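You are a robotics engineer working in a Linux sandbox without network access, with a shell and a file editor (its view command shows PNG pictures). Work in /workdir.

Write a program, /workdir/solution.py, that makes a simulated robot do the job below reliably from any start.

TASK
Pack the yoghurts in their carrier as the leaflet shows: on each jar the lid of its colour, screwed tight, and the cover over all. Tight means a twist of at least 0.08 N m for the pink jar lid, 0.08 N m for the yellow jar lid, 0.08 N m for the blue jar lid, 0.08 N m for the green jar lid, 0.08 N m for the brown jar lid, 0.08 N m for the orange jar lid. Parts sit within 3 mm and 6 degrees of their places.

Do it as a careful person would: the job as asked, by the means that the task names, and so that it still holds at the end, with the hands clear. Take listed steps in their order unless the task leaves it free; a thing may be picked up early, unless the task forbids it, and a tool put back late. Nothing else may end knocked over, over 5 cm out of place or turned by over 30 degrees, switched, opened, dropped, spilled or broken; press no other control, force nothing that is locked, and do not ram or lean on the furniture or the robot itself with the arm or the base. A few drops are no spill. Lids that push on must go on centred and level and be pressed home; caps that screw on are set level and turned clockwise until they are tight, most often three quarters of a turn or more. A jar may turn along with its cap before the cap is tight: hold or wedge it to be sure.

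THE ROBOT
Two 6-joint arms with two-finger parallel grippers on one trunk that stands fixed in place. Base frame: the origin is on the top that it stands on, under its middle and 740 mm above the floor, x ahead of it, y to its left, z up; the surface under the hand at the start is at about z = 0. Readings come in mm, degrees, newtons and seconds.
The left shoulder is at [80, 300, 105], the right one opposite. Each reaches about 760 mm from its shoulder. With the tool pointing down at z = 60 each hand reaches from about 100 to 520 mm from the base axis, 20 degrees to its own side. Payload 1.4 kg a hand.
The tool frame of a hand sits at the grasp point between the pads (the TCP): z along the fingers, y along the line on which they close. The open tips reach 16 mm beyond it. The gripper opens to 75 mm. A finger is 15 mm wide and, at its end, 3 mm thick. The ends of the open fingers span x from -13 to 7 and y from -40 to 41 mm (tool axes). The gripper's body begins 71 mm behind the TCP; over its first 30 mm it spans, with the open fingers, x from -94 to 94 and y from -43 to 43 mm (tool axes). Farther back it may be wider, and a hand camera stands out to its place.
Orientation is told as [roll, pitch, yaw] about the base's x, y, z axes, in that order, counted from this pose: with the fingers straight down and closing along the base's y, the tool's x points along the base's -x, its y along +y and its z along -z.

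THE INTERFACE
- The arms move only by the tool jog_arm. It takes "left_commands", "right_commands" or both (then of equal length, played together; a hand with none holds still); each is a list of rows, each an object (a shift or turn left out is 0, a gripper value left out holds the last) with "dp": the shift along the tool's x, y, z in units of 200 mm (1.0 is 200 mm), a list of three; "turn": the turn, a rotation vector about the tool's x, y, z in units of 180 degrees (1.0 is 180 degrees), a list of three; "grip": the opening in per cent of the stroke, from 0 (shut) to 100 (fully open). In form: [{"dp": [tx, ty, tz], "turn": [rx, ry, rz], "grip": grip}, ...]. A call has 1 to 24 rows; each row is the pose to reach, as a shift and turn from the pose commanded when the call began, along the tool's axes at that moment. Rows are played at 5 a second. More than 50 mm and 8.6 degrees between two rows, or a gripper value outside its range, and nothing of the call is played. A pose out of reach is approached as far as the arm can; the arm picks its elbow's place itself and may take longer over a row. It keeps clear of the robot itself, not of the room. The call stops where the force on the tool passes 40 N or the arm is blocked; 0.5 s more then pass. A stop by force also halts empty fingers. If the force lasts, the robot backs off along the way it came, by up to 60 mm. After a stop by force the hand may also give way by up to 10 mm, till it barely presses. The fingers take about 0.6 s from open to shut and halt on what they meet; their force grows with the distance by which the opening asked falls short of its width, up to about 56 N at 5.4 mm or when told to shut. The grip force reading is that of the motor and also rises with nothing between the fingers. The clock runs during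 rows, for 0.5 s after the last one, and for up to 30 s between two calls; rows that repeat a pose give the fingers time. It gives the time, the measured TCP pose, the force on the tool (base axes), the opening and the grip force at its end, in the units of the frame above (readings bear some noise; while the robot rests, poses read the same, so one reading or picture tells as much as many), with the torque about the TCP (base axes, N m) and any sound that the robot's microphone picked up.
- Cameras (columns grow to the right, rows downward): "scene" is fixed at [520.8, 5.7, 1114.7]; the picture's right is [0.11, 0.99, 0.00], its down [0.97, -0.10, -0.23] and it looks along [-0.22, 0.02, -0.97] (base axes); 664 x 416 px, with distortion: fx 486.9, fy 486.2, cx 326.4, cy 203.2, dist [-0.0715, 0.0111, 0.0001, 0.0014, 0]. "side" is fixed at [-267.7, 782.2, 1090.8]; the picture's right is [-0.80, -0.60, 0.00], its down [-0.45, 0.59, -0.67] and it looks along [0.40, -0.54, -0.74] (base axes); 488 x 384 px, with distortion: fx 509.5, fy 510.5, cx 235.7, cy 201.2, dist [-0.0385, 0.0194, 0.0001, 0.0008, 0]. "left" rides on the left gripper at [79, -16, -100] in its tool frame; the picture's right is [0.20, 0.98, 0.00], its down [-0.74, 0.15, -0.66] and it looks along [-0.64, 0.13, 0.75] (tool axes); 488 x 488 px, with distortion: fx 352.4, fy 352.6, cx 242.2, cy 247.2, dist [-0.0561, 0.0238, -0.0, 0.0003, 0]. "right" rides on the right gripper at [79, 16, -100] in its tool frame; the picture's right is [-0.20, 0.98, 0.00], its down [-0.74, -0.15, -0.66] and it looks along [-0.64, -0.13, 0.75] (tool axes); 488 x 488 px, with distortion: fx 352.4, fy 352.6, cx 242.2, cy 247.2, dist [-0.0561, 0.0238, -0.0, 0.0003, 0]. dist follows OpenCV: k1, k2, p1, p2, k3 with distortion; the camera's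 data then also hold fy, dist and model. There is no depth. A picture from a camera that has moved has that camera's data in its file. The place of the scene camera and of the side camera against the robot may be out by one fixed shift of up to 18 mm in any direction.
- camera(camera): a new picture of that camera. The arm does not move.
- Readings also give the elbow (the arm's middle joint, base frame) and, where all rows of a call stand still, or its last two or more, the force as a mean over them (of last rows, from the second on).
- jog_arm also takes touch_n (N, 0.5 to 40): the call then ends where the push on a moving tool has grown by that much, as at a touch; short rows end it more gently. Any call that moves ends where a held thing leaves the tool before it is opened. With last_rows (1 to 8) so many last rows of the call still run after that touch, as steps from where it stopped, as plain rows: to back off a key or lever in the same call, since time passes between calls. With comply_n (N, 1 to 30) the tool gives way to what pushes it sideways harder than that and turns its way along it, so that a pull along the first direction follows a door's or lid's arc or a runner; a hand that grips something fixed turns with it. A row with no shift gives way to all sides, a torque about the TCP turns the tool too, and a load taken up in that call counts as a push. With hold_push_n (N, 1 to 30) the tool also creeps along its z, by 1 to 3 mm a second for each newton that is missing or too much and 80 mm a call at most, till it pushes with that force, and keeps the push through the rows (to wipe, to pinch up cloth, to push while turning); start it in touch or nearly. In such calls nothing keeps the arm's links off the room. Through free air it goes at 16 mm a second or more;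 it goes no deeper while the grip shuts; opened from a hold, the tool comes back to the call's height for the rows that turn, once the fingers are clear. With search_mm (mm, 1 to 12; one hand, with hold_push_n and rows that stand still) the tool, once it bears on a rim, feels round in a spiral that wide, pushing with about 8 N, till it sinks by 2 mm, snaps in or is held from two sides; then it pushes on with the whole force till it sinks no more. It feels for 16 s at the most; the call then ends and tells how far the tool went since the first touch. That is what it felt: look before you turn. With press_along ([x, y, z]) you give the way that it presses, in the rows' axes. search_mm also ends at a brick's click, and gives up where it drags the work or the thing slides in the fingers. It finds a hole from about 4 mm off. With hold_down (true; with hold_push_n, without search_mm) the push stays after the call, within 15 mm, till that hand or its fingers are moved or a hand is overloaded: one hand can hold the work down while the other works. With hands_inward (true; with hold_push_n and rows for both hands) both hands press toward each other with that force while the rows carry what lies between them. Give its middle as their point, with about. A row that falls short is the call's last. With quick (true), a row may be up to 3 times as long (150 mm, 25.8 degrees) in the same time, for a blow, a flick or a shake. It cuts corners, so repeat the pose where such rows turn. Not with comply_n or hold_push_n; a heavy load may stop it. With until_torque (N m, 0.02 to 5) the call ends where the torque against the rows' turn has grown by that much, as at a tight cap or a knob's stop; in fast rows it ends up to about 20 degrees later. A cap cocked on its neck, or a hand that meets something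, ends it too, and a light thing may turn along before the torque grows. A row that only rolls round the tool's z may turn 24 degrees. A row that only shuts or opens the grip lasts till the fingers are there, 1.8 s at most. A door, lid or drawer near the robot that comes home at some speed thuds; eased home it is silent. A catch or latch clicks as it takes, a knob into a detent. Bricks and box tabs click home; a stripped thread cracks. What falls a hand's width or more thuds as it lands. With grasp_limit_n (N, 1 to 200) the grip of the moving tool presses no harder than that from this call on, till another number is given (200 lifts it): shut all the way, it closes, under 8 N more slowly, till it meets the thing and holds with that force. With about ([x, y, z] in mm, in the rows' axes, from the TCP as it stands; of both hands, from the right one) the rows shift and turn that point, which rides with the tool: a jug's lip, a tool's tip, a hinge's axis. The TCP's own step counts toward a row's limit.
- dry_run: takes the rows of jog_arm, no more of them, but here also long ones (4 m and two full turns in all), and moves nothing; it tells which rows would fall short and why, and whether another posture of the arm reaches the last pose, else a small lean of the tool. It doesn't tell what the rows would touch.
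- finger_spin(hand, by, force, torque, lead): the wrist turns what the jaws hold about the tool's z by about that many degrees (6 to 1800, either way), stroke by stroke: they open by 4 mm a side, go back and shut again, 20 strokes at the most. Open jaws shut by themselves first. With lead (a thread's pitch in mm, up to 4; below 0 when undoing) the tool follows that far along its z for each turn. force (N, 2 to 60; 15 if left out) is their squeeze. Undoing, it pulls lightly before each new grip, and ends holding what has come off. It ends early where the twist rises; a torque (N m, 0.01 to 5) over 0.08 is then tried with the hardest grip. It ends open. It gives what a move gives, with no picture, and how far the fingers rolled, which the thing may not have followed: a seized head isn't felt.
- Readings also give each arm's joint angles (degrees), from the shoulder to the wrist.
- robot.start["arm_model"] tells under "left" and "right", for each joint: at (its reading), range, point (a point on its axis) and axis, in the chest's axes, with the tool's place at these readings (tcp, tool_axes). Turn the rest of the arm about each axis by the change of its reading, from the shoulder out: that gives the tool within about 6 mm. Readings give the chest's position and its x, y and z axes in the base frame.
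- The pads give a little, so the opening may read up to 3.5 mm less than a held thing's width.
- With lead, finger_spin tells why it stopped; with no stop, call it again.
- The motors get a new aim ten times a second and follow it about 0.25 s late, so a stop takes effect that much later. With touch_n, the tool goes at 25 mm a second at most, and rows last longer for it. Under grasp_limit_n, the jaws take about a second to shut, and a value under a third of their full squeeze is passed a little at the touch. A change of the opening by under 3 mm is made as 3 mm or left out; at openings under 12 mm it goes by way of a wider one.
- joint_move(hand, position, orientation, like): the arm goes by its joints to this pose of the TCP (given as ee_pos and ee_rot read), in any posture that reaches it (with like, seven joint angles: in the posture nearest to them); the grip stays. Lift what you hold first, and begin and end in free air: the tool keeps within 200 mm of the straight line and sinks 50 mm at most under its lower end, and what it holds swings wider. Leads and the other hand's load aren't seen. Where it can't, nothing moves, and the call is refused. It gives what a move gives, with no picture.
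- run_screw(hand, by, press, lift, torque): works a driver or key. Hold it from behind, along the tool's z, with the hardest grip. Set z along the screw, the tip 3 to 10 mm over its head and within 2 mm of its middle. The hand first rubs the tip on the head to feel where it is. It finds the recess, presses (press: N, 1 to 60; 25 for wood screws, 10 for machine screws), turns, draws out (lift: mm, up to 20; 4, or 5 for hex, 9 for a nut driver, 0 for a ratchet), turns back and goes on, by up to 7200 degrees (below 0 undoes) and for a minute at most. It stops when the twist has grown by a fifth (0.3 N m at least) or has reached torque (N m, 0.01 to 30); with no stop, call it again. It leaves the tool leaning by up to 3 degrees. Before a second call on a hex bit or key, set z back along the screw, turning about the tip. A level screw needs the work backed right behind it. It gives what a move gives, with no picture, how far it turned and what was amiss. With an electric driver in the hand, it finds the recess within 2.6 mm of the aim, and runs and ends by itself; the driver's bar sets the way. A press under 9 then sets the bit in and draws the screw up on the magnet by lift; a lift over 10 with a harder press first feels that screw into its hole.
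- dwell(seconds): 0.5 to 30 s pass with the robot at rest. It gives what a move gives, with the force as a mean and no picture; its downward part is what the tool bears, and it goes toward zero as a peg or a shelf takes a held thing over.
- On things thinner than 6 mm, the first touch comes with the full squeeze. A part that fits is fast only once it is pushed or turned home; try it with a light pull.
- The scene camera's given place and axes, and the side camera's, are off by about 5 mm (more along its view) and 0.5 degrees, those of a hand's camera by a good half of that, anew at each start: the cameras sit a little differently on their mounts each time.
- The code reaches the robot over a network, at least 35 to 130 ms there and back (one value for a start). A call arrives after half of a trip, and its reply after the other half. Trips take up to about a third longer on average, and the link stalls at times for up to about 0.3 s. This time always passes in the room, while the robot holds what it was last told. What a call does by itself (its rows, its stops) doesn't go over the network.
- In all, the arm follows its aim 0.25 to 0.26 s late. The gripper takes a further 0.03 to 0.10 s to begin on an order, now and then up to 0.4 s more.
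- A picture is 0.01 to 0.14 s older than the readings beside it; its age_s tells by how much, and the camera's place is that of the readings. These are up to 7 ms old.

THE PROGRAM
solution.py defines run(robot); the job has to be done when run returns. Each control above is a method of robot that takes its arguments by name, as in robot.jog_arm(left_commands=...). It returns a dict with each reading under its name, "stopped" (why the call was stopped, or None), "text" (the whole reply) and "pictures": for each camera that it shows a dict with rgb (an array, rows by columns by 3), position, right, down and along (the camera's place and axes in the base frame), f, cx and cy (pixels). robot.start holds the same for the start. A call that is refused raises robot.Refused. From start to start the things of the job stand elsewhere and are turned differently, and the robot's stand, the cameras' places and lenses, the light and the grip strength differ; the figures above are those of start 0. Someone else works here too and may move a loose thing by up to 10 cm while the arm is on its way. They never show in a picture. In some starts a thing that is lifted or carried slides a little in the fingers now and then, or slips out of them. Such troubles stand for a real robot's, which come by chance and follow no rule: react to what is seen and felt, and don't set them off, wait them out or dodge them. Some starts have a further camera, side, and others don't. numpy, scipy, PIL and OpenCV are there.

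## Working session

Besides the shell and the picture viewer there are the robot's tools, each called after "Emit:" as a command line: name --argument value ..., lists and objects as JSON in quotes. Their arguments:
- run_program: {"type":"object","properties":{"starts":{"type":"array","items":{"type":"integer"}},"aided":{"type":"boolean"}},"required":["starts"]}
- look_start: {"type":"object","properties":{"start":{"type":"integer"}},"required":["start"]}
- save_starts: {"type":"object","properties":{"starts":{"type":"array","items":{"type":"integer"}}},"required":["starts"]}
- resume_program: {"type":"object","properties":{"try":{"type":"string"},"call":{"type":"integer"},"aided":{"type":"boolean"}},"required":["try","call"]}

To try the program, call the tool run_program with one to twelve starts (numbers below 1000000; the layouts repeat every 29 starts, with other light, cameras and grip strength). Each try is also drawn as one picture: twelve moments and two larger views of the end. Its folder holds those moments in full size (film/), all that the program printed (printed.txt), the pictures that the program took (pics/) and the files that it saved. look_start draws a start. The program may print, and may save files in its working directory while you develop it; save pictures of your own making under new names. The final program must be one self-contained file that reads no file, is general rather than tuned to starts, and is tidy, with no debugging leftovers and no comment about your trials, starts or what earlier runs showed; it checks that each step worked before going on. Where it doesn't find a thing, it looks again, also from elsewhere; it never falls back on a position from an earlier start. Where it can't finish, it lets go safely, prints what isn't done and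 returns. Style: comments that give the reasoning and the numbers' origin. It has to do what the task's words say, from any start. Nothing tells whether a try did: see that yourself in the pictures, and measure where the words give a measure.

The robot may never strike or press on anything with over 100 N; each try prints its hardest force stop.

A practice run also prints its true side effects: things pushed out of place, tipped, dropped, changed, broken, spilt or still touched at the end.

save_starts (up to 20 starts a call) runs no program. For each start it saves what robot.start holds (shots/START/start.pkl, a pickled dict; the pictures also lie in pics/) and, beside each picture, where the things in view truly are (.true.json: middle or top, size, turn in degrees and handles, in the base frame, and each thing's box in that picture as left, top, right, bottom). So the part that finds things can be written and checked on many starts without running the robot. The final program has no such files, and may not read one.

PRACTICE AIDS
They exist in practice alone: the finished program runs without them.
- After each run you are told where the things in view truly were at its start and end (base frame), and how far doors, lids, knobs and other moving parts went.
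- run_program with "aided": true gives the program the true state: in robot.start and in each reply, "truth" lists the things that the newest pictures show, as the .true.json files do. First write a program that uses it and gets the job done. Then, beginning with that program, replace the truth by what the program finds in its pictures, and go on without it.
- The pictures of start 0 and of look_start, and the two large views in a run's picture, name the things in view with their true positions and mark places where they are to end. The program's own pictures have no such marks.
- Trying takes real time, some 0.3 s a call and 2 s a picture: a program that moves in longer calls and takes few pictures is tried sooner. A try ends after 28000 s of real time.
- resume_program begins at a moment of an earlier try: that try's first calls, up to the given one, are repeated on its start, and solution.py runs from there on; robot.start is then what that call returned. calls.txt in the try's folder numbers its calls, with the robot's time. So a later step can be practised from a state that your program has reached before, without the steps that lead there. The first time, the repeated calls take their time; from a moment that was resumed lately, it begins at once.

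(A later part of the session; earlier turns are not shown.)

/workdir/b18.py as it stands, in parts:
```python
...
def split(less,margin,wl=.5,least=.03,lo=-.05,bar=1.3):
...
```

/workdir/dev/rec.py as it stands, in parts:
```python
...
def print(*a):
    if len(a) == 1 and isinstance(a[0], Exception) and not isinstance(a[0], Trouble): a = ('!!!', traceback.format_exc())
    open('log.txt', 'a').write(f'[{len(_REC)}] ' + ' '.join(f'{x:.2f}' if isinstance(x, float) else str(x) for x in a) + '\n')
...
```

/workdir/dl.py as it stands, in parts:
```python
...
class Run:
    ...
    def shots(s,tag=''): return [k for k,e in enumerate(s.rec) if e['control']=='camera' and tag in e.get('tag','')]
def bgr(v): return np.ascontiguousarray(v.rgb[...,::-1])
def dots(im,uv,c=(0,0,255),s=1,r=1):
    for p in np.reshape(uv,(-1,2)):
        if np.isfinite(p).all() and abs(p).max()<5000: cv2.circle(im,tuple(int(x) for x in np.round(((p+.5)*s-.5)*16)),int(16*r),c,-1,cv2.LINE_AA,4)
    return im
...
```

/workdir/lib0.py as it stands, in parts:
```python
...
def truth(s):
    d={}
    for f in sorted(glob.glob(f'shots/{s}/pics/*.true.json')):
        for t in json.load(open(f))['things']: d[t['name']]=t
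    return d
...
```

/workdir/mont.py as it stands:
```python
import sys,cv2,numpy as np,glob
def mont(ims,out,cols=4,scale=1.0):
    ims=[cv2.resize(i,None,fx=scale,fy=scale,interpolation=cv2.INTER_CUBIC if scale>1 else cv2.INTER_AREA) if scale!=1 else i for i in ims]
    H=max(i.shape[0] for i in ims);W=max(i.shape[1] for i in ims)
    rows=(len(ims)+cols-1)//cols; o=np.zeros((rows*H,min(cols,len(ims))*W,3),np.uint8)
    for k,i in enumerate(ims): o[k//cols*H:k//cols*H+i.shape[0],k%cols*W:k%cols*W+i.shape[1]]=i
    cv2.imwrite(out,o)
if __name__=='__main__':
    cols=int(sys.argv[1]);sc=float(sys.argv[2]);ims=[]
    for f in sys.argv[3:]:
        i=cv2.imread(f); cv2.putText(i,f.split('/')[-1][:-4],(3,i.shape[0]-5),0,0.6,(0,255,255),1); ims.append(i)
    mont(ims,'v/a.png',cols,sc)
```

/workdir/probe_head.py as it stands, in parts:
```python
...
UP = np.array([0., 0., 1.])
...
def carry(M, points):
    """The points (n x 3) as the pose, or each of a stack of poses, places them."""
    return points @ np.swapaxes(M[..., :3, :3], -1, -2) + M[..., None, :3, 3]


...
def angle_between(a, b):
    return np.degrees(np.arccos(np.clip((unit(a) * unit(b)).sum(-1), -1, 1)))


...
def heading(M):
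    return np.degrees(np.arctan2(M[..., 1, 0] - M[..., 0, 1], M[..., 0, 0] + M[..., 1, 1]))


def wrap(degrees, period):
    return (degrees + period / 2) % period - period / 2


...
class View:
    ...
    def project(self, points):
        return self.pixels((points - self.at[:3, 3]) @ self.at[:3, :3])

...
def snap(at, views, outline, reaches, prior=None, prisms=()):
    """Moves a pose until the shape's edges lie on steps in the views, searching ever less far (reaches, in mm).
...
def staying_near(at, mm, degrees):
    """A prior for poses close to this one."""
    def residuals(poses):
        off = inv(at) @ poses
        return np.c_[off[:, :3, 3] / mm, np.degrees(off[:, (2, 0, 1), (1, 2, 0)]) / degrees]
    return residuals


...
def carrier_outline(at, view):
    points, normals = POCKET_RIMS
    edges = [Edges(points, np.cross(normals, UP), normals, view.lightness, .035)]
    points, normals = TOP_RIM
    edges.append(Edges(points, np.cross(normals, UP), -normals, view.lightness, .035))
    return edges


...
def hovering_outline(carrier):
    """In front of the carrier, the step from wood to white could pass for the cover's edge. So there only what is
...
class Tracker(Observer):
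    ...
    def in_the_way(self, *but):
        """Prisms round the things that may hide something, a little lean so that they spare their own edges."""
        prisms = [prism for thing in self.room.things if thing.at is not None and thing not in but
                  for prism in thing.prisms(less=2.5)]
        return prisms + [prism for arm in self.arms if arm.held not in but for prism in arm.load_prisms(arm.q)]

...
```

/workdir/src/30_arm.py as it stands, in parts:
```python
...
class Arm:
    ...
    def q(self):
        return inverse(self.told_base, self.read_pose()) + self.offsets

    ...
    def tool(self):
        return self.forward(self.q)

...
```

Emit:
resume_program --try "035_start457" --call 398 --aided true

```text
start 457: the program ran to its end; ended at 910 s after 31 calls; force stops 0; side effects: yog pink lid is still touched; picture: runs/039_start457/film.png
truly, at the start (base frame, mm): yoghurt carrier middle [362.0, -24.0, 30.0], turned -90.0 degrees; pink yoghurt jar middle [179.0, 328.0, 44.0], turned 49.0 degrees; yellow yoghurt jar middle [499.0, -257.0, 50.0], turned 43.0 degrees; blue yoghurt jar middle [157.0, 175.0, 38.0], turned 129.0 degrees; green yoghurt jar middle [445.0, -408.0, 50.0], turned -2.0 degrees; brown yoghurt jar middle [283.0, 316.0, 50.0], turned -89.0 degrees; orange yoghurt jar middle [582.0, -66.0, 32.0], turned 140.0 degrees; carrier cover middle [450.0, 350.0, 54.0], turned -178.0 degrees; pink jar lid middle [559.0, -335.0, 15.0], turned 1.0 degrees; yellow jar lid middle [270.0, -436.0, 16.0], turned -1.0 degrees; blue jar lid middle [192.0, -318.0, 16.0], turned 71.0 degrees; green jar lid middle [401.0, -231.0, 20.0], turned 75.0 degrees; brown jar lid middle [355.0, -430.0, 18.0], turned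 -81.0 degrees; orange jar lid middle [219.0, 35.0, 20.0], turned 63.0 degrees; jar board middle [372.0, -24.0, 6.0], turned -90.0 degrees; carton leaflet middle [703.0, -243.0, 133.0], turned -90.0 degrees
truly, at the end (base frame, mm): yoghurt carrier middle [362.0, -24.0, 30.0], turned -90.0 degrees; pink yoghurt jar middle [322.0, -101.0, 56.0], turned -180.0 degrees; yellow yoghurt jar middle [323.0, -24.0, 56.0], turned 0.0 degrees; blue yoghurt jar middle [323.0, 51.0, 56.0], turned 90.0 degrees; green yoghurt jar middle [401.0, -101.0, 56.0], turned 0.0 degrees; brown yoghurt jar middle [403.0, -25.0, 56.0], turned 90.0 degrees; orange yoghurt jar middle [403.0, 53.0, 56.0], turned -180.0 degrees; carrier cover middle [450.0, 350.0, 54.0], turned -178.0 degrees; pink jar lid middle [357.0, -182.0, 221.0], turned 87.0 degrees; yellow jar lid middle [270.0, -436.0, 16.0], turned -1.0 degrees; blue jar lid middle [192.0, -318.0, 16.0], turned 71.0 degrees; green jar lid middle [401.0, -231.0, 20.0], turned 75.0 degrees; brown jar lid middle [355.0, -430.0, 18.0], turned -81.0 degrees; orange jar lid middle [219.0, 35.0, 20.0], turned 63.0 degrees; jar board middle [372.0, -24.0, 6.0], turned -90.0 degrees; carton leaflet middle [705.0, -243.0, 133.0], turned -91.0 degrees
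29
away 817.5 None q [ 9.7 -7.3 95.8 68.4 30.9 59.8] true [353.0, -183.0, 213.0] err [-3.8 -0.5  1.2]
raised 825.0 None q [  0.3  35.7  44.3  82.5 -12.5 -17.4] true [504.0, -328.0, 174.0] err [ 0.7 -4.   5.8]
to 41 826.5 None q [  0.2  36.3  40.8  82.5 -12.8 -17.7] true [511.0, -329.0, 184.0] err [ 3.1 -4.  10.2]
   dwell 829.1 None q [  0.3  36.1  41.9  82.1 -12.8 -17.7] true [511.0, -329.0, 184.0] err [ 2.  -3.6  6.9]
   short way back 831.6 None q [ 3.3 24.4 65.8 77.1 -8.  -8. ] true [455.0, -300.0, 153.0] err [-2.4 -1.4  3.1]
   dwell 834.2 None q [ 3.3 24.4 65.8 77.1 -8.1 -8.1] true [455.0, -300.0, 153.0] err [-2.5 -1.6  3.2]
   long way back 843.3 None q [ 9.4 -8.  95.2 68.1 31.  59.7] true [355.0, -183.0, 220.0] err [-3.9 -1.7  2.1]
   dwell 847.0 None q [ 9.5 -8.  95.3 68.2 30.9 59.6] true [354.0, -183.0, 220.0] err [-3.4 -1.2  1.6]
to 34 852.0 None q [  0.6  36.4  33.5  83.  -12.7 -17.9] true [522.0, -327.0, 224.0] err [ 4.2 -2.8  9.6]
   dwell 854.6 None q [  0.5  36.4  33.5  83.  -12.7 -17.8] true [522.0, -327.0, 224.0] err [ 4.1 -3.2  9.7]
   short way back 858.1 None q [ 3.1 24.8 58.  77.6 -7.9 -8. ] true [476.0, -300.0, 192.0] err [-1.5 -1.3  3.1]
   dwell 860.7 None q [ 3.1 24.6 58.2 77.5 -7.9 -8.1] true [476.0, -300.0, 192.0] err [-2.  -1.2  3.1]
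   long way back 872.1 None q [ 9.5 -7.6 94.6 68.7 30.9 59.8] true [355.0, -184.0, 221.0] err [-3.7 -0.5  1.8]
   dwell 875.7 None q [ 9.5 -7.7 94.7 68.6 30.8 59.7] true [355.0, -184.0, 221.0] err [-3.7 -0.5  1.6]
to 30 882.4 None q [  0.4  36.   29.5  82.8 -12.7 -17.7] true [528.0, -328.0, 247.0] err [ 3.4 -2.7 13. ]
   dwell 885.0 None q [  0.4  36.2  29.3  83.  -12.7 -17.7] true [528.0, -328.0, 247.0] err [ 3.4 -2.6 12.6]
   short way back 889.5 None q [ 3.2 24.8 54.  77.6 -8.2 -8.2] true [488.0, -300.0, 214.0] err [-3.2 -0.9  3.9]
   dwell 892.1 None q [ 3.2 24.8 54.1 77.5 -8.2 -8.2] true [488.0, -300.0, 213.0] err [-3.3 -0.8  4.7]
   long way back 906.0 None q [ 9.3 -7.1 94.1 68.9 31.2 60.4] true [357.0, -182.0, 221.0] err [-3.5 -2.8  2.2]
   dwell 909.6 None q [ 9.3 -7.2 94.1 68.8 31.1 60.2] true [357.0, -182.0, 221.0] err [-3.6 -2.7  2.2]
```

```bash
cd /workdir && cp sol_033.py solution.py; head -4 runs/039_start457/printed.txt
```

```text
29
away 817.5 None q [ 9.7 -7.3 95.8 68.4 30.9 59.8] true [353.0, -183.0, 213.0] err [-3.8 -0.5  1.2]
raised 825.0 None q [  0.3  35.7  44.3  82.5 -12.5 -17.4] true [504.0, -328.0, 174.0] err [ 0.7 -4.   5.8]
to 41 826.5 None q [  0.2  36.3  40.8  82.5 -12.8 -17.7] true [511.0, -329.0, 184.0] err [ 3.1 -4.  10.2]
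```

```bash
cd /workdir && awk -F'[][]' '($2>=262 && $2<=352)' runs/035_start452/log.txt | cut -c1-200; echo; awk -F'[][]' '($2>=795)' runs/035_start462/log.txt | cut -c1-200; echo;  awk -F'[][]' '($2>=735)' runs/035_start457/log.txt | cut -c1-200
```

```text
   brown jar [270. 193.  51.] tilt 0 err [-2. -0.  1.] truetilt 0 doubted
   pink lid [346. -65.  22.] tilt 1 err [-4. -1.  2.] truetilt 0
   blue lid [264. -21.  22.] tilt 0 err [-4. -1.  2.] truetilt 0
[268] locate -> 2 views orange jar [ 251. -333.   43.] tilt 90 err [-5. -3.  6.] truetilt 90
[269] take right pitch -60 h 16 askew 0
[280] take -> w 49.8 pitch -60 h 15 grip [13.3  0.1  6.7] orange jar [ 262. -312.   86.] tilt 90 err [-3. -3.  7.] truetilt 89
[282] look_at_work -> off seat [-18.6 -11.1  98.9] tilt 1.7 yaw -0.6 grip [13.2  0.1  6.7] pitch -60 h 15 | true off seat [-16.1 -10.   98.5] yaw -1 tilt 1
[287] look_at_work -> off seat [-0.3 -0.3 41.6] tilt 0.9 yaw 0.1 grip [13.2  0.1  6.8] pitch -60 h 15 | true off seat [ 1.7  2.3 39.5] yaw 0 tilt 0
[288] sink -> at [-0.1  2.1 28.6] tilt 1.4 yaw 0.7 F [-3.0, -2.2, -1.1]
[288] feel_round -> at [-0.1  2.1 28.6] tilt 1.4 yaw 0.7 F [-3.0, -2.2, -1.1]
[288] the orange jar stands on the rim
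[292] look_at_work -> off seat [-9.6 -7.  77.6] tilt 1.0 yaw -0.2 grip [13.3  0.1  6.8] pitch -60 h 15 | true off seat [-4.7 -2.3 74.5] yaw 1 tilt 1
[298] look_at_work -> off seat [-0.5  0.4 40.6] tilt 0.6 yaw -0.2 grip [13.   0.1  6.8] pitch -59 h 15 | true off seat [ 2.   4.  36.5] yaw 2 tilt 1
[299] sink -> at [ 3.5  3.1 31.8] tilt 1.7 yaw 0.5 F [8.0, 2.0, 0.5]
[299] feel_round -> at [ 3.5  3.1 31.8] tilt 1.7 yaw 0.5 F [8.0, 2.0, 0.5]
[299] the orange jar stands on the rim
[303] look_at_work -> off seat [-18.1 -12.1  94.2] tilt 1.2 yaw -0.4 grip [13.1  0.   6.8] pitch -60 h 15 | true off seat [-12.4  -7.7  91.5] yaw 1 tilt 1
[309] look_at_work -> off seat [ 1.   1.1 41.8] tilt 0.7 yaw -0.3 grip [13.2  0.1  6.7] pitch -60 h 15 | true off seat [ 3.9  5.1 39.5] yaw 2 tilt 2
[310] sink -> at [ 1.1  2.  30.4] tilt 1.3 yaw 0.7 F [-3.6, -1.0, -1.3]
[310] feel_round -> at [ 1.1  2.  30.4] tilt 1.3 yaw 0.7 F [-3.6, -1.0, -1.3]
[310] the orange jar stands on the rim
[312] set_down [ 265.  -117.5   37. ] tilt 90
[324] locate -> 2 views orange jar [ 263. -114.   43.] tilt 90 err [-5. -1.  6.] truetilt 90
[324] take right pitch -60 h 16 askew 0
[335] take -> w 49.6 pitch -60 h 14 grip [11.8  0.1  7.1] orange jar [ 277. -131.   83.] tilt 90 err [-5. -2.  6.] truetilt 89
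[338] look_at_work -> off seat [-19.9 -10.6 100.3] tilt 1.4 yaw -0.4 grip [11.6  0.   7.2] pitch -60 h 14 | true off seat [-13.4  -7.8  98.5] yaw 1 tilt 0
[344] look_at_work -> off seat [ 0.9  0.1 49. ] tilt 0.8 yaw 0.4 grip [11.7  0.1  7.2] pitch -60 h 14 | true off seat [ 4.   4.1 46.5] yaw 2 tilt 1
[345] sink -> at [ 5.1  6.4 31. ] tilt 3.1 yaw 1.1 F [-3.0, -0.8, -1.2]
[347] feel_round -> at [-0.7  0.1 19.4] tilt 0.1 yaw 0.2 F [-2.3, -0.4, -2.0]
[352] pack -> True true off seat [ 0.4  0.6 -0.5] yaw 1 tilt 1
[352] pack ==== pink lid real 1473 cpu 159 mem 317

[796]    stroke 3 turned 9.31 before 462.78  h -1.13 [-0.02, 0.01, 0.33] w 47.70
[797]    stroke 2 turned -3.98 before 472.08  h -0.67 [0.01, 0.07, -0.02] w 47.70
[798]    stroke 2 turned 0.15 before 472.08  h -0.86 [0.04, 0.12, 0.02] w 47.70
[800] pack -> True true off seat [ 0.7 -0.4  0. ] yaw 43 tilt 0
[800] pack ==== cover real 2747 cpu 282 mem 356
[803] locate -> 1 views cover [476. 337.  54.] tilt 1 err [-1. -1. -2.] truetilt 0
[803] take left pitch -30 h 44 askew 0
[811] take -> w 59.8 pitch -30 h 46 grip [19.3  0.  41.7] cover [469. 339.  90.] tilt 3 err [-2.  2. -4.] truetilt 2
[814] the carrier is not where it was
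[821] the carrier is not where it was
[828] look_at_work -> off seat [-6.3 13.1 82. ] tilt 1.9 yaw 0.5 grip [19.6 -0.5 33.4] pitch -31 h 39 | true off seat [-4.9  1.  76. ] yaw 1 tilt 1
[833] look_at_work -> off seat [-0.4  0.6 70.5] tilt 0.2 yaw 0.3 grip [20.  -1.  33.5] pitch -31 h 39 | true off seat [  0.8 -11.4  65. ] yaw 0 tilt 1
[834] sink -> at [-0.6 -4.3  9.5] tilt 1.7 yaw 0.3 F [1.1, 0.9, 3.8]
[836] feel_round -> at [ 0.5 -7.4  9.7] tilt 2.8 yaw -0.4 F [-1.1, 0.6, 2.6]
[837] look_at_work -> off seat [-2.2  2.1 11.1] tilt 1.9 yaw -0.4 grip [27.1 -3.8 27. ] pitch -32 h 37 | true off seat [ -0.5 -13.1   5. ] yaw 0 tilt 4
[839] feel_round -> at [-3.3  1.7 10.9] tilt 1.9 yaw -0.0 F [-0.5, 1.1, 2.9]
[840] look_at_work -> off seat [-4.6  1.6 10.1] tilt 1.6 yaw 0.0 grip [27.4 -5.1 27.8] pitch -33 h 38 | true off seat [ -0.5 -13.1   5. ] yaw 0 tilt 4
[840] the cover is not down on the carrier
[846] look_at_work -> off seat [-1.5 -1.4 73.3] tilt 0.9 yaw 0.1 grip [20.   0.3 32.9] pitch -33 h 38 | true off seat [-1.7 -8.8 68. ] yaw 0 tilt 6
[851] look_at_work -> off seat [-0.2 -1.  68.9] tilt 1.1 yaw -0.4 grip [19.1 -0.1 32.4] pitch -34 h 38 | true off seat [-0.5 -8.  63. ] yaw 0 tilt 5
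[852] sink -> at [ 2.7 -5.4 10.5] tilt 2.1 yaw -0.4 F [0.4, -0.7, 2.8]
[854] feel_round -> at [ 3.  -8.2 10.6] tilt 2.9 yaw -0.5 F [-1.4, 0.3, 2.3]
[855] look_at_work -> off seat [ 1.6 -7.8 15. ] tilt 4.4 yaw -0.1 grip [16.7 -1.4 28.5] pitch -41 h 33 | true off seat [  0.5 -13.3   5. ] yaw 0 tilt 4
[857] feel_round -> at [ 1.3 -7.3 14.8] tilt 4.4 yaw -0.2 F [-3.5, 1.8, -0.2]
[858] look_at_work -> off seat [ 2.1 -7.2 14.9] tilt 4.5 yaw 0.2 grip [16.7 -0.6 28.4] pitch -41 h 32 | true off seat [  0.7 -12.4   5. ] yaw 0 tilt 4
[858] the cover is not down on the carrier
[864] look_at_work -> off seat [-7.7  8.  55.2] tilt 0.7 yaw -0.4 grip [23.8  0.3 39.5] pitch -38 h 46 | true off seat [-9.6  2.9 57. ] yaw 0 tilt 1
[869] look_at_work -> off seat [-0.4 -3.2 68.1] tilt 1.1 yaw -1.1 grip [23.5  2.1 39.4] pitch -39 h 45 | true off seat [-1.7 -3.7 72. ] yaw 1 tilt 2
[873] look_at_work -> off seat [-3.1 -0.6 68.6] tilt 0.5 yaw -0.7 grip [23.6  1.7 39.6] pitch -39 h 46 | true off seat [-3.3 -1.4 72. ] yaw 2 tilt 1
[877] look_at_work -> off seat [ 1.4  0.3 64.3] tilt 0.2 yaw 0.2 grip [23.8  1.7 39.8] pitch -39 h 46 | true off seat [ 1.  -0.2 68. ] yaw 2 tilt 1
[878] sink -> at [ 2.2 -2.5  5.9] tilt 0.8 yaw -0.1 F [0.6, -0.7, 0.5]
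[880] feel_round -> at [ 2.8 -0.9  0.2] tilt 1.2 yaw -1.3 F [2.7, -0.5, -0.7]
[881] look_at_work -> off seat [-0.9  0.9  2.2] tilt 1.2 yaw -0.2 grip [23.9 -2.  37.1] pitch -40 h 44 | true off seat [-1.2 -0.8  4. ] yaw 1 tilt 1
[885] pack -> True true off seat [-1.   0.2  0. ] yaw 0 tilt 0
[887] All is packed.
[887] END real 3120 cpu 309

[736] pack -> True true off seat [1. 0. 0.] yaw -11 tilt 0
[736] pack ==== cover real 2595 cpu 253 mem 317
[739] locate -> 1 views cover [451. 354.  50.] tilt 4 err [-0.  4. -4.] truetilt 5
[739] take left pitch -30 h 44 askew 0
[748] take -> w 17.8 pitch -30 h 43 grip [17.6  0.  39.3] cover [445. 351.  87.] tilt 6 err [ 2.  3. -3.] truetilt 6
[751] look_at_work -> off seat [12.2  9.9 74.4] tilt 1.0 yaw 0.7 grip [12.2 -6.6 42. ] pitch -30 h 42 | true off seat [15.  6. 75.] yaw 1 tilt 2
[756] the carrier is not where it was
[763] the carrier is not where it was
[773] look_at_work -> off seat [11.   3.  69.9] tilt 1.9 yaw 0.5 grip [16.2 -2.8 39.9] pitch -30 h 43 | true off seat [11.  4. 71.] yaw -1 tilt 3
[778] look_at_work -> off seat [ 0.4  1.2 63.1] tilt 0.7 yaw 0.4 grip [15.6 -3.  39.3] pitch -30 h 42 | true off seat [-0.  2. 64.] yaw -1 tilt 2
[779] sink -> at [-4.6 -2.9  8.4] tilt 1.4 yaw 0.1 F [1.0, -0.1, 1.5]
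[781] feel_round -> at [-2.4 -1.9  2.3] tilt 0.3 yaw 0.6 F [-1.7, 0.5, -1.9]
[782] look_at_work -> off seat [-1.4 -0.7  3.4] tilt 0.8 yaw 0.2 grip [15.9 -4.2 37.9] pitch -31 h 41 | true off seat [-1. -1.  3.] yaw 0 tilt 1
[786] pack -> True true off seat [-1. -1.  0.] yaw 0 tilt 0
[788] All is packed.
[788] END real 2811 cpu 288
```

```bash
cd /workdir && python3 - <<'EOF'
from dl import *
r=Run('035_start462')
ks=[k for k in r.shots() if k>=811 and k<=870]
print(ks,[r.rec[k]['tag'].split('/')[-2:] for k in ks])
ims=[]
for k in ks[:12]:
    p=r.at(k); q=r.at(k+1); 
    for a,b in zip(p.arms,q.arms): a.grip=b.grip
    p.carrier.at=q.carrier.at
    im=bgr(p.view); v=p.view
    h=[a for a in p.arms if a.held][0]
    at=h.tool@h.grip
    for e in hovering_outline(p.carrier.at)(at,v): dots(im,v.project(carry(at,e.points)),(0,0,255),1,.8)
    for e in carrier_outline(p.carrier.at,v): dots(im,v.project(carry(p.carrier.at,e.points)),(255,0,0),1,.6)
    cv2.putText(im,str(k),(3,18),0,.6,(0,255,255),2); ims.append(im)
mont(ims,'m263.png',4) if False else cv2.imwrite('m263.png',np.vstack([np.hstack(ims[i:i+4]) for i in range(0,len(ims)-3,4)]))
EOF
grep -n "def hovering_outline" -B32 -A16 src/*.py | cut -d- -f3- | cut -c1-130
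```

```text
[813, 816, 820, 823, 827, 832, 836, 839, 845, 850, 854, 857, 863, 868] [['look_at_work', 'watch_cover'], ['pack', 'review'], ['look_at_work', 'watch_cover'], ['pack', 'review'], ['look_at_work', 'watch_cover'], ['look_at_work', 'watch_cover'], ['look_at_work', 'watch_cover'], ['look_at_work', 'watch_cover'], ['look_at_work', 'watch_cover'], ['look_at_work', 'watch_cover'], ['look_at_work', 'watch_cover'], ['look_at_work', 'watch_cover'], ['look_at_work', 'watch_cover'], ['look_at_work', 'watch_cover']]
    slope = np.minimum(abs(quantile(np.gradient(mosaic.layers(views, lambda view: view.lightness), axis=2), .5)), .15)
    edges, score = np.arange(-540., -380, 2), 0
    for across, outward in (0, -1), (TABLE_WIDTH, 1):
        lines = carry(shift(y=edges + across), np.outer(np.linspace(80, 560, 80), (1, 0, 0)))
        steps = sum(np.sign(d) * mosaic.read(blueness, lines + (0, d * outward, 0)) for d in (-15, -4, 4, 15))
        score += (np.nan_to_num(steps) + 4 * np.nan_to_num(mosaic.read(slope, lines))).mean(1)
    return edges[np.argmax(score)]


def box_silhouette(box, at, view, spacing):
    """Points on the edges of a box that bound it in the view, their directions, and the way to its middle."""
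    camera, parts = carry(inv(at @ box.at), view.at[None, :3, 3])[0], []
    for axis, first, second in itertools.product(range(3), (-1, 1), (-1, 1)):
        i, j = (axis + 1) % 3, (axis + 2) % 3
        if (first * camera[i] > box.half[i]) != (second * camera[j] > box.half[j]):
            points = np.zeros((max(int(2 * box.half[axis] / spacing), 2), 3))
            points[:, axis] = np.linspace(3 - box.half[axis], box.half[axis] - 3, len(points))
            points[:, i], points[:, j] = first * box.half[i], second * box.half[j]
            parts.append((carry(box.at, points), np.tile(np.eye(3)[axis], (len(points), 1)), -unit(points)))
    return map(np.concatenate, zip(*parts))


def bar_edges(at, view, weight):
    creamy = view.cached('creamy', lambda: view.lightness - 2 * view.blueness)
    return Edges(*box_silhouette(COVER_BAR, at, view, 4), creamy, .06, weight)


def cover_outline(at, view):
    """The cover is a clear blue box with a white bar on top."""
    return [Edges(*box_silhouette(COVER_BODY, at, view, 7), view.blueness, .03), bar_edges(at, view, .7)]


src/55_table.py:107:def hovering_outline(carrier):
    """In front of the carrier, the step from wood to white could pass for the cover's edge. So there only what is
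    bluer than white counts. The cover's rounded edges make it look a millimetre smaller all round."""
    def outline(at, view):
        points, along, inward = box_silhouette(Prism(COVER_BODY.at, COVER_BODY.half - (1, 1, .2)), at, view, 7)
        over = hidden(view, view.on_level(view.project(carry(at, points)), 0), [Prism(carrier, CARRIER_HALF + 7)])
        bluer = view.cached('bluer', lambda: np.clip(view.blueness, -.05, .15))
        return [Edges(points[over], along[over], inward[over], bluer, .02, .5),
                Edges(points[~over], along[~over], inward[~over], view.blueness, .03), bar_edges(at, view, 1.3)]
    return outline


def level_prior(degrees):
    return lambda poses: np.degrees(poses[:, :2, 2]) / degrees


def fit_cover(guess, views, reaches=(10, 7, 4, 2.5, 1.5), prisms=()):
```

View /workdir/m263.png

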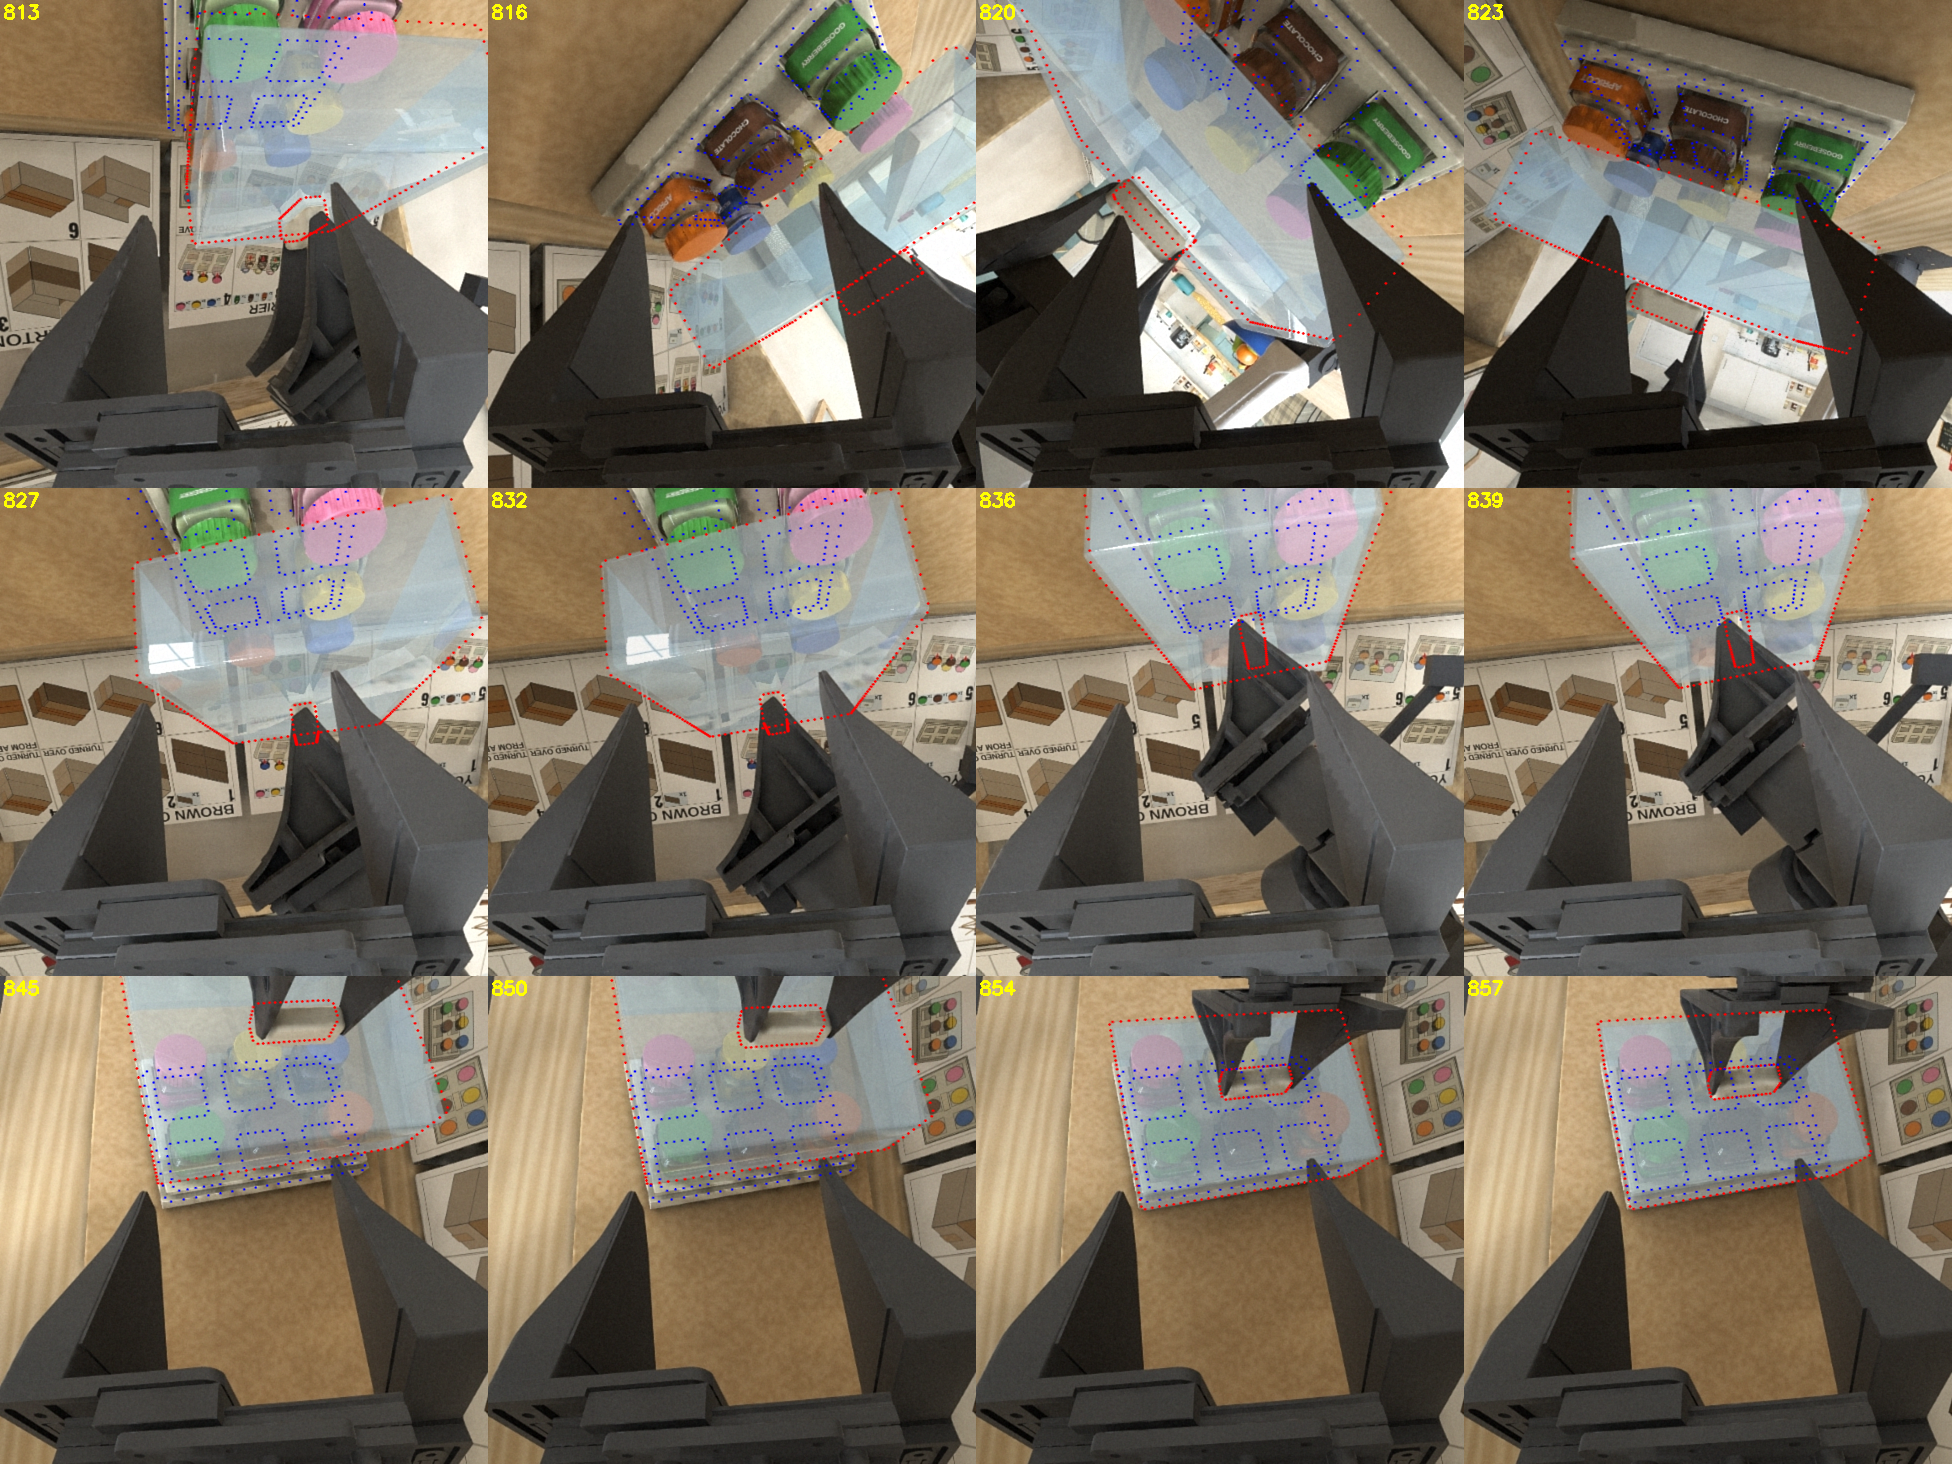

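```bash
cd /workdir && cat > x40.py <<'EOF'
from dl import *
for d,lo in (('035_start462',800),('035_start457',736)):
    r=Run(d)
    for k in [k for k in r.shots() if k>=lo]:
        p=r.at(k); v=p.view; a=v.arm; T=p.truth['yoghurt carrier']
        nxt=r.rec[k+1]['state']['arms'][a.name]['landmark']
        at,sup=snap(a.landmark,[v],p.laden_outline,(7,5,3,2,2),staying_near(a.landmark,1.5,.5),p.in_the_way(p.carrier))
        print(d[-3:],k,a.name[0],r.rec[k]['tag'].split('/')[-1],'lm-true',(a.landmark[:3,3]-T['centre']).round(1),round(wrap(heading(a.landmark)-T['yaw'],180),1),'->',(nxt[:3,3]-T['centre']).round(1),round(wrap(heading(nxt)-T['yaw'],180),1),'sup',sup[0].round(),'slant',round(angle_between(v.at[:3,3]-a.landmark[:3,3],UP)),'q',a.q.round())
EOF
SRC=src_035 python3 x40.py; grep -n "def see_carrier" -A42 src/45_carrier.py; grep -n "def doubt" -B3 -A10 src/20_room.py
```

```text
462 802 l locate lm-true [-6.9  1.1  2.3] -0.3 -> [-6.9  1.1  2.3] -0.3 sup [20. 26.] slant 70 q [ 28.   4.  95.  61. -34. -57.]
462 804 l take lm-true [-6.9  1.1  2.3] -0.3 -> [-6.9  1.1  2.3] -0.3 sup [0. 0.] slant 54 q [ 2.  6. 93. 52.  7. 12.]
462 806 l take lm-true [-6.9  1.1  2.3] -0.3 -> [-6.9  1.1  2.3] -0.3 sup [0. 0.] slant 57 q [ 2.  9. 95. 47.  7. 12.]
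462 813 r watch_cover lm-true [-11.2  -1.8  -0.2] -0.3 -> [-11.2  -1.8  -0.2] -0.3 sup [25. 78.] slant 50 q [ 62.  -5.  95.  54. -19. -25.]
462 816 r review lm-true [-11.2  -1.8  -0.2] -0.3 -> [-9.1 -5.6 -0.2] -0.6 sup [193. 274.] slant 60 q [20. 32. 68. 76. 42. 44.]
462 820 r watch_cover lm-true [-9.1 -5.6 -0.2] -0.6 -> [-9.1 -5.6 -0.2] -0.6 sup [ 39. 122.] slant 50 q [ 41. -15. 123.  23.  20.  90.]
462 823 r review lm-true [-9.1 -5.6 -0.2] -0.6 -> [-5.8 -7.1 -0.2] -0.5 sup [153. 203.] slant 61 q [ 31.  -4. 113.  38.  28.  75.]
462 827 r watch_cover lm-true [-5.8 -7.1 -0.2] -0.5 -> [-5.8 -7.1 -0.2] -0.5 sup [ 4. 36.] slant 51 q [ 71.  10.  79.  71. -33. -55.]
462 832 r watch_cover lm-true [-5.8 -7.1 -0.2] -0.5 -> [-5.8 -7.1 -0.2] -0.5 sup [ 6. 40.] slant 51 q [ 71.  10.  78.  71. -33. -55.]
462 836 r watch_cover lm-true [-5.8 -7.1 -0.2] -0.5 -> [-5.8 -7.1 -0.2] -0.5 sup [0. 0.] slant 51 q [ 71.  10.  78.  71. -33. -55.]
462 839 r watch_cover lm-true [-5.8 -7.1 -0.2] -0.5 -> [-5.8 -7.1 -0.2] -0.5 sup [0. 0.] slant 51 q [ 71.  10.  78.  71. -33. -55.]
462 845 r watch_cover lm-true [-5.8 -7.1 -0.2] -0.5 -> [-5.8 -7.1 -0.2] -0.5 sup [ 24. 130.] slant 30 q [ 10. -10. 111.  56.  51. -98.]
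462 850 r watch_cover lm-true [-5.8 -7.1 -0.2] -0.5 -> [-5.8 -7.1 -0.2] -0.5 sup [12. 71.] slant 30 q [ 10. -10. 111.  56.  51. -98.]
462 854 r watch_cover lm-true [-5.8 -7.1 -0.2] -0.5 -> [-5.8 -7.1 -0.2] -0.5 sup [0. 0.] slant 30 q [ 10. -10. 111.  56.  51. -98.]
462 857 r watch_cover lm-true [-5.8 -7.1 -0.2] -0.5 -> [-5.8 -7.1 -0.2] -0.5 sup [0. 0.] slant 30 q [ 10. -10. 111.  56.  51. -98.]
462 863 r watch_cover lm-true [-5.8 -7.1 -0.2] -0.5 -> [-5.8 -7.1 -0.2] -0.5 sup [ 35. 126.] slant 50 q [29. 16. 79. 64. 38. 96.]
462 868 r watch_cover lm-true [-5.8 -7.1 -0.2] -0.5 -> [-5.7 -6.1  0.4] -0.5 sup [57. 90.] slant 50 q [29. 16. 79. 64. 38. 97.]
462 872 r watch_cover lm-true [-5.7 -6.1  0.4] -0.5 -> [-5.5 -5.2  0.7] -0.5 sup [ 70. 111.] slant 50 q [29. 16. 79. 64. 38. 97.]
462 876 r watch_cover lm-true [-5.5 -5.2  0.7] -0.5 -> [-5.4 -4.7  0.9] -0.5 sup [ 63. 100.] slant 50 q [29. 16. 79. 64. 38. 97.]
462 880 r watch_cover lm-true [-5.4 -4.7  0.9] -0.5 -> [-5.4 -4.7  0.9] -0.5 sup [0. 0.] slant 50 q [29. 16. 79. 64. 38. 97.]
462 884 r watch_cover lm-true [-5.4 -4.7  0.9] -0.5 -> [-5.4 -4.7  0.9] -0.5 sup [3. 7.] slant 51 q [29. 16. 79. 64. 38. 97.]
457 738 l locate lm-true [-0.9  1.7  0.2] -0.2 -> [-0.9  1.7  0.2] -0.2 sup [0. 0.] slant 74 q [ 31.   0. 101.  60. -34. -58.]
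457 740 l take lm-true [-0.9  1.7  0.2] -0.2 -> [-0.9  1.7  0.2] -0.2 sup [0. 0.] slant 66 q [11.  4. 98. 50. -7. -6.]
457 742 l take lm-true [-0.9  1.7  0.2] -0.2 -> [-0.9  1.7  0.2] -0.2 sup [0. 0.] slant 69 q [10.  8. 99. 46. -7. -6.]
457 750 r watch_cover lm-true [-4.9 -2.4  1.3] 0.0 -> [-4.4 -3.3  0.7] 0.1 sup [ 64. 141.] slant 52 q [ -23.   -5.  135.   61.   78. -104.]
457 755 r watch_cover lm-true [-4.4 -3.3  0.7] 0.1 -> [-4.4 -3.3  0.7] 0.1 sup [28. 83.] slant 51 q [ -23.   -5.  136.   62.   78. -104.]
457 758 r review lm-true [-4.4 -3.3  0.7] 0.1 -> [-4.3 -1.6  0.7] -2.6 sup [ 56. 178.] slant 61 q [  72.    1.  105.   62.  -42. -110.]
457 762 r watch_cover lm-true [-4.3 -1.6  0.7] -2.6 -> [-4.3 -1.6  0.7] -2.6 sup [ 7. 38.] slant 51 q [ 48. -35. 128.  38.  -8.  66.]
457 765 r review lm-true [-4.3 -1.6  0.7] -2.6 -> [-4.3 -1.6  0.7] -2.6 sup [ 6. 27.] slant 36 q [ 73. -16. 129.  35. -40.  93.]
457 768 r review lm-true [-4.3 -1.6  0.7] -2.6 -> [-4.8 -3.4  0.7] 0.0 sup [108. 154.] slant 59 q [  72.    1.  103.   62.  -42. -111.]
457 772 r watch_cover lm-true [-4.8 -3.4  0.7] 0.0 -> [-4.7 -3.3  0.9] 0.0 sup [75. 87.] slant 49 q [ 51. -31. 135.  28. -21. -91.]
457 777 r watch_cover lm-true [-4.7 -3.3  0.9] 0.0 -> [-4.7 -3.2  1.1] 0.0 sup [68. 81.] slant 49 q [ 51. -30. 135.  27. -21. -91.]
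457 781 r watch_cover lm-true [-4.7 -3.2  1.1] 0.0 -> [-4.7 -3.2  1.1] 0.0 sup [2. 2.] slant 49 q [ 51. -30. 135.  28. -21. -91.]
457 785 r watch_cover lm-true [-4.7 -3.2  1.1] 0.0 -> [-4.7 -3.2  1.1] 0.0 sup [10. 12.] slant 49 q [ 51. -30. 135.  28. -21. -91.]
61:def see_carrier(view, expected=None, search=True, prisms=lambda at: (), outline=carrier_outline):
62-    """The carrier's pose as this view shows it, or None."""
63-    def lying_flat(poses):
64-        return np.c_[np.degrees(poses[:, :2, 2]) / 3, (poses[:, 2, 3] - CARRIER_Z) / 8] * view.arm.mount.any()
65-
66-    def fit(guess, reaches):
67-        at, support = snap(guess, [view], outline, reaches, lying_flat, prisms(guess))
68-        on_steps, seen = support[0]
69-        plausible = tilt(at) < 12 and abs(at[2, 3] - CARRIER_Z) < 45 and on_steps > max(40, .6 * seen)
70-        return (3 * on_steps - 2 * seen, at) if plausible else (-np.inf, None)
71-
72-    if expected is not None:
73-        at = fit(expected, (5, 3, 1.5, 1, 1))[1]
74-        if at is not None or not search:
75-            return at
76-    guesses = carrier_guesses(view, 8)
77-    if expected is not None:
78-        guesses += [expected @ shift(x, y) for x, y in zip(*combinations((-18, 0, 18), (-18, 0, 18)))]
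79-        guesses = [at @ turn(2, 180 * np.round(heading(inv(at) @ expected) / 180)) for at in guesses]
80-    fits = [fit(guess, (16, 12, 8, 5, 3, 1.5, 1)) for guess in guesses]
81-    return max(fits, key=lambda f: f[0], default=(0, None))[1]
82-
83-
84-def white_of(sightings):
85-    """The log of the colour of the white carrier in these views. Its top may glare, but its pockets lie in shade."""
86-    points = np.array(combinations(np.arange(-104, 105, 8), np.arange(-68, 69, 8), CARRIER_TOP[2:])).T
87-    colours = np.concatenate([sample(view.rgb, pixels)[sample(view.free, pixels) > .9]
88-                              for view, at in sightings for pixels in [view.pixels(carry(at, points))]]) + 1.
89-    strongest = colours.max(1)
90-    colours = colours[strongest <= max(245, np.percentile(strongest, 5))]
91-    colours = colours[colours[:, 1] >= np.median(colours[:, 1])]
92-    return np.median(np.log(colours / colours[:, 1:2]), 0)
93-
94-
95-def errors_of(arm, z):
96-    """An arm's joint offsets, camera mount and base for 15 numbers given in standard deviations.
97-
98-    The spreads were measured: most of the error lies in the wrist, and whatever the offsets are, the tool's place
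99-    reads about right in the posture in which the arm starts."""
100-    offsets = z[:6] * (.7, .6, .7, 3, 1.5, 2.2)
101-    mount = z[6:12] * (2.5, 2.5, 2.5, .3, .3, .3)
102-    moved = forward(arm.told_base, arm.first_q + offsets) - forward(arm.told_base, arm.first_q)
103-    return offsets, mount, arm.told_base - moved[:3, 3] + (-2.5, -1.5, 0) + 2 * z[12:]
131-    def done(self):
132-        return self.tight if self.kind == 'lid' else self.seat is not None
133-
134:    def doubt(self):
135-        """Marks it for a fresh look and try. If two such looks found it where it was, it is just hard to see."""
136-        if self.doubts < 2:
137-            self.doubted, self.doubts, self.tried = True, self.doubts + 1, []
138-
139-    def prisms(self, at=None, less=0.):
140-        at = self.at if at is None else at
141-        return [Prism(at @ part.at, part.half - less, max(part.radius - less, 0)) for part in SHAPES[self.kind]]
142-
143-    def alike(self, at, before):
144-        """Of the poses in which the thing looks as at the first, the one turned most like the second."""
```

```bash
cd /workdir && for d in runs/03[245]_start*; do awk -v d=${d#runs/} '/pack ==== cover/{c=1} c&&/look_at_work/{last=$0} c&&/sink ->/{if(!n++){sub(/.*off seat \[/,"",last); a=last}} c&&/not where it was/{w++} c&&/not down|not seen|did not stay/{f++} c&&/feel_round/{r++} END{print d, "doubts",w+0,"fails",f+0,"feel",r+0,"true before sink [" a}' $d/log.txt; done | cut -c1-120
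```

```text
032_start1009 doubts 0 fails 0 feel 0 true before sink [-2.  0. 71.] yaw 0 tilt 1
032_start1013 doubts 0 fails 0 feel 0 true before sink [-1.2 -0.8 70. ] yaw 1 tilt 0
032_start1022 doubts 0 fails 0 feel 1 true before sink [ 3.   0.2 72. ] yaw -1 tilt 1
032_start1040 doubts 0 fails 0 feel 0 true before sink [ 2.   0.1 66. ] yaw -1 tilt 0
032_start1061 doubts 0 fails 0 feel 1 true before sink [ 1. -1. 69.] yaw 0 tilt 0
032_start1067 doubts 0 fails 0 feel 0 true before sink [-2.  0. 69.] yaw 1 tilt 0
032_start1078 doubts 0 fails 0 feel 0 true before sink [-0. -1. 68.] yaw 0 tilt 1
032_start1079 doubts 0 fails 0 feel 0 true before sink [ 1.9 -1.1 67. ] yaw -1 tilt 1
032_start299 doubts 0 fails 1 feel 1 true before sink [ 2.8  2.3 71. ] yaw -1 tilt 1
032_start313 doubts 0 fails 0 feel 1 true before sink [ 2.  1. 67.] yaw 0 tilt 1
034_start406 doubts 0 fails 0 feel 0 true before sink [-0. -1. 69.] yaw 0 tilt 1
034_start407 doubts 0 fails 0 feel 0 true before sink [-2.  2. 70.] yaw -1 tilt 0
034_start408 doubts 0 fails 0 feel 0 true before sink [ 1.  0. 69.] yaw 0 tilt 1
034_start409 doubts 0 fails 0 feel 0 true before sink [ 1.2 -2.9 68. ] yaw 1 tilt 1
034_start410 doubts 0 fails 0 feel 0 true before sink [ 1. -1. 69.] yaw 0 tilt 1
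034_start414 doubts 0 fails 0 feel 0 true before sink [ 2. -0. 69.] yaw -1 tilt 1
034_start416 doubts 0 fails 0 feel 0 true before sink [ 2. -1. 67.] yaw 0 tilt 0
034_start418 doubts 0 fails 0 feel 0 true before sink [ 1. -2. 65.] yaw -1 tilt 1
034_start420 doubts 0 fails 0 feel 1 true before sink [ 1.1 -5.  73. ] yaw 0 tilt 0
034_start422 doubts 0 fails 0 feel 0 true before sink [-0. -1. 71.] yaw 0 tilt 0
035_start435 doubts 0 fails 0 feel 0 true before sink [-0. -1. 66.] yaw 0 tilt 0
035_start436 doubts 0 fails 0 feel 0 true before sink [ 1. -1. 69.] yaw -1 tilt 0
035_start437 doubts 0 fails 0 feel 0 true before sink [ 0.1 -2.  68. ] yaw 0 tilt 1
035_start445 doubts 0 fails 0 feel 0 true before sink [-0. -3. 72.] yaw 0 tilt 1
035_start447 doubts 0 fails 0 feel 0 true before sink [-1. -2. 68.] yaw 0 tilt 1
035_start448 doubts 0 fails 0 feel 0 true before sink [ 1. -2. 67.] yaw -1 tilt 1
035_start452 doubts 0 fails 0 feel 0 true before sink [ 1. -1. 69.] yaw 1 tilt 1
035_start457 doubts 2 fails 0 feel 1 true before sink [-0.  2. 64.] yaw -1 tilt 2
035_start458 doubts 0 fails 0 feel 0 true before sink [-1. -1. 70.] yaw 1 tilt 0
035_start462 doubts 2 fails 2 feel 5 true before sink [  0.8 -11.4  65. ] yaw 0 tilt 1
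```

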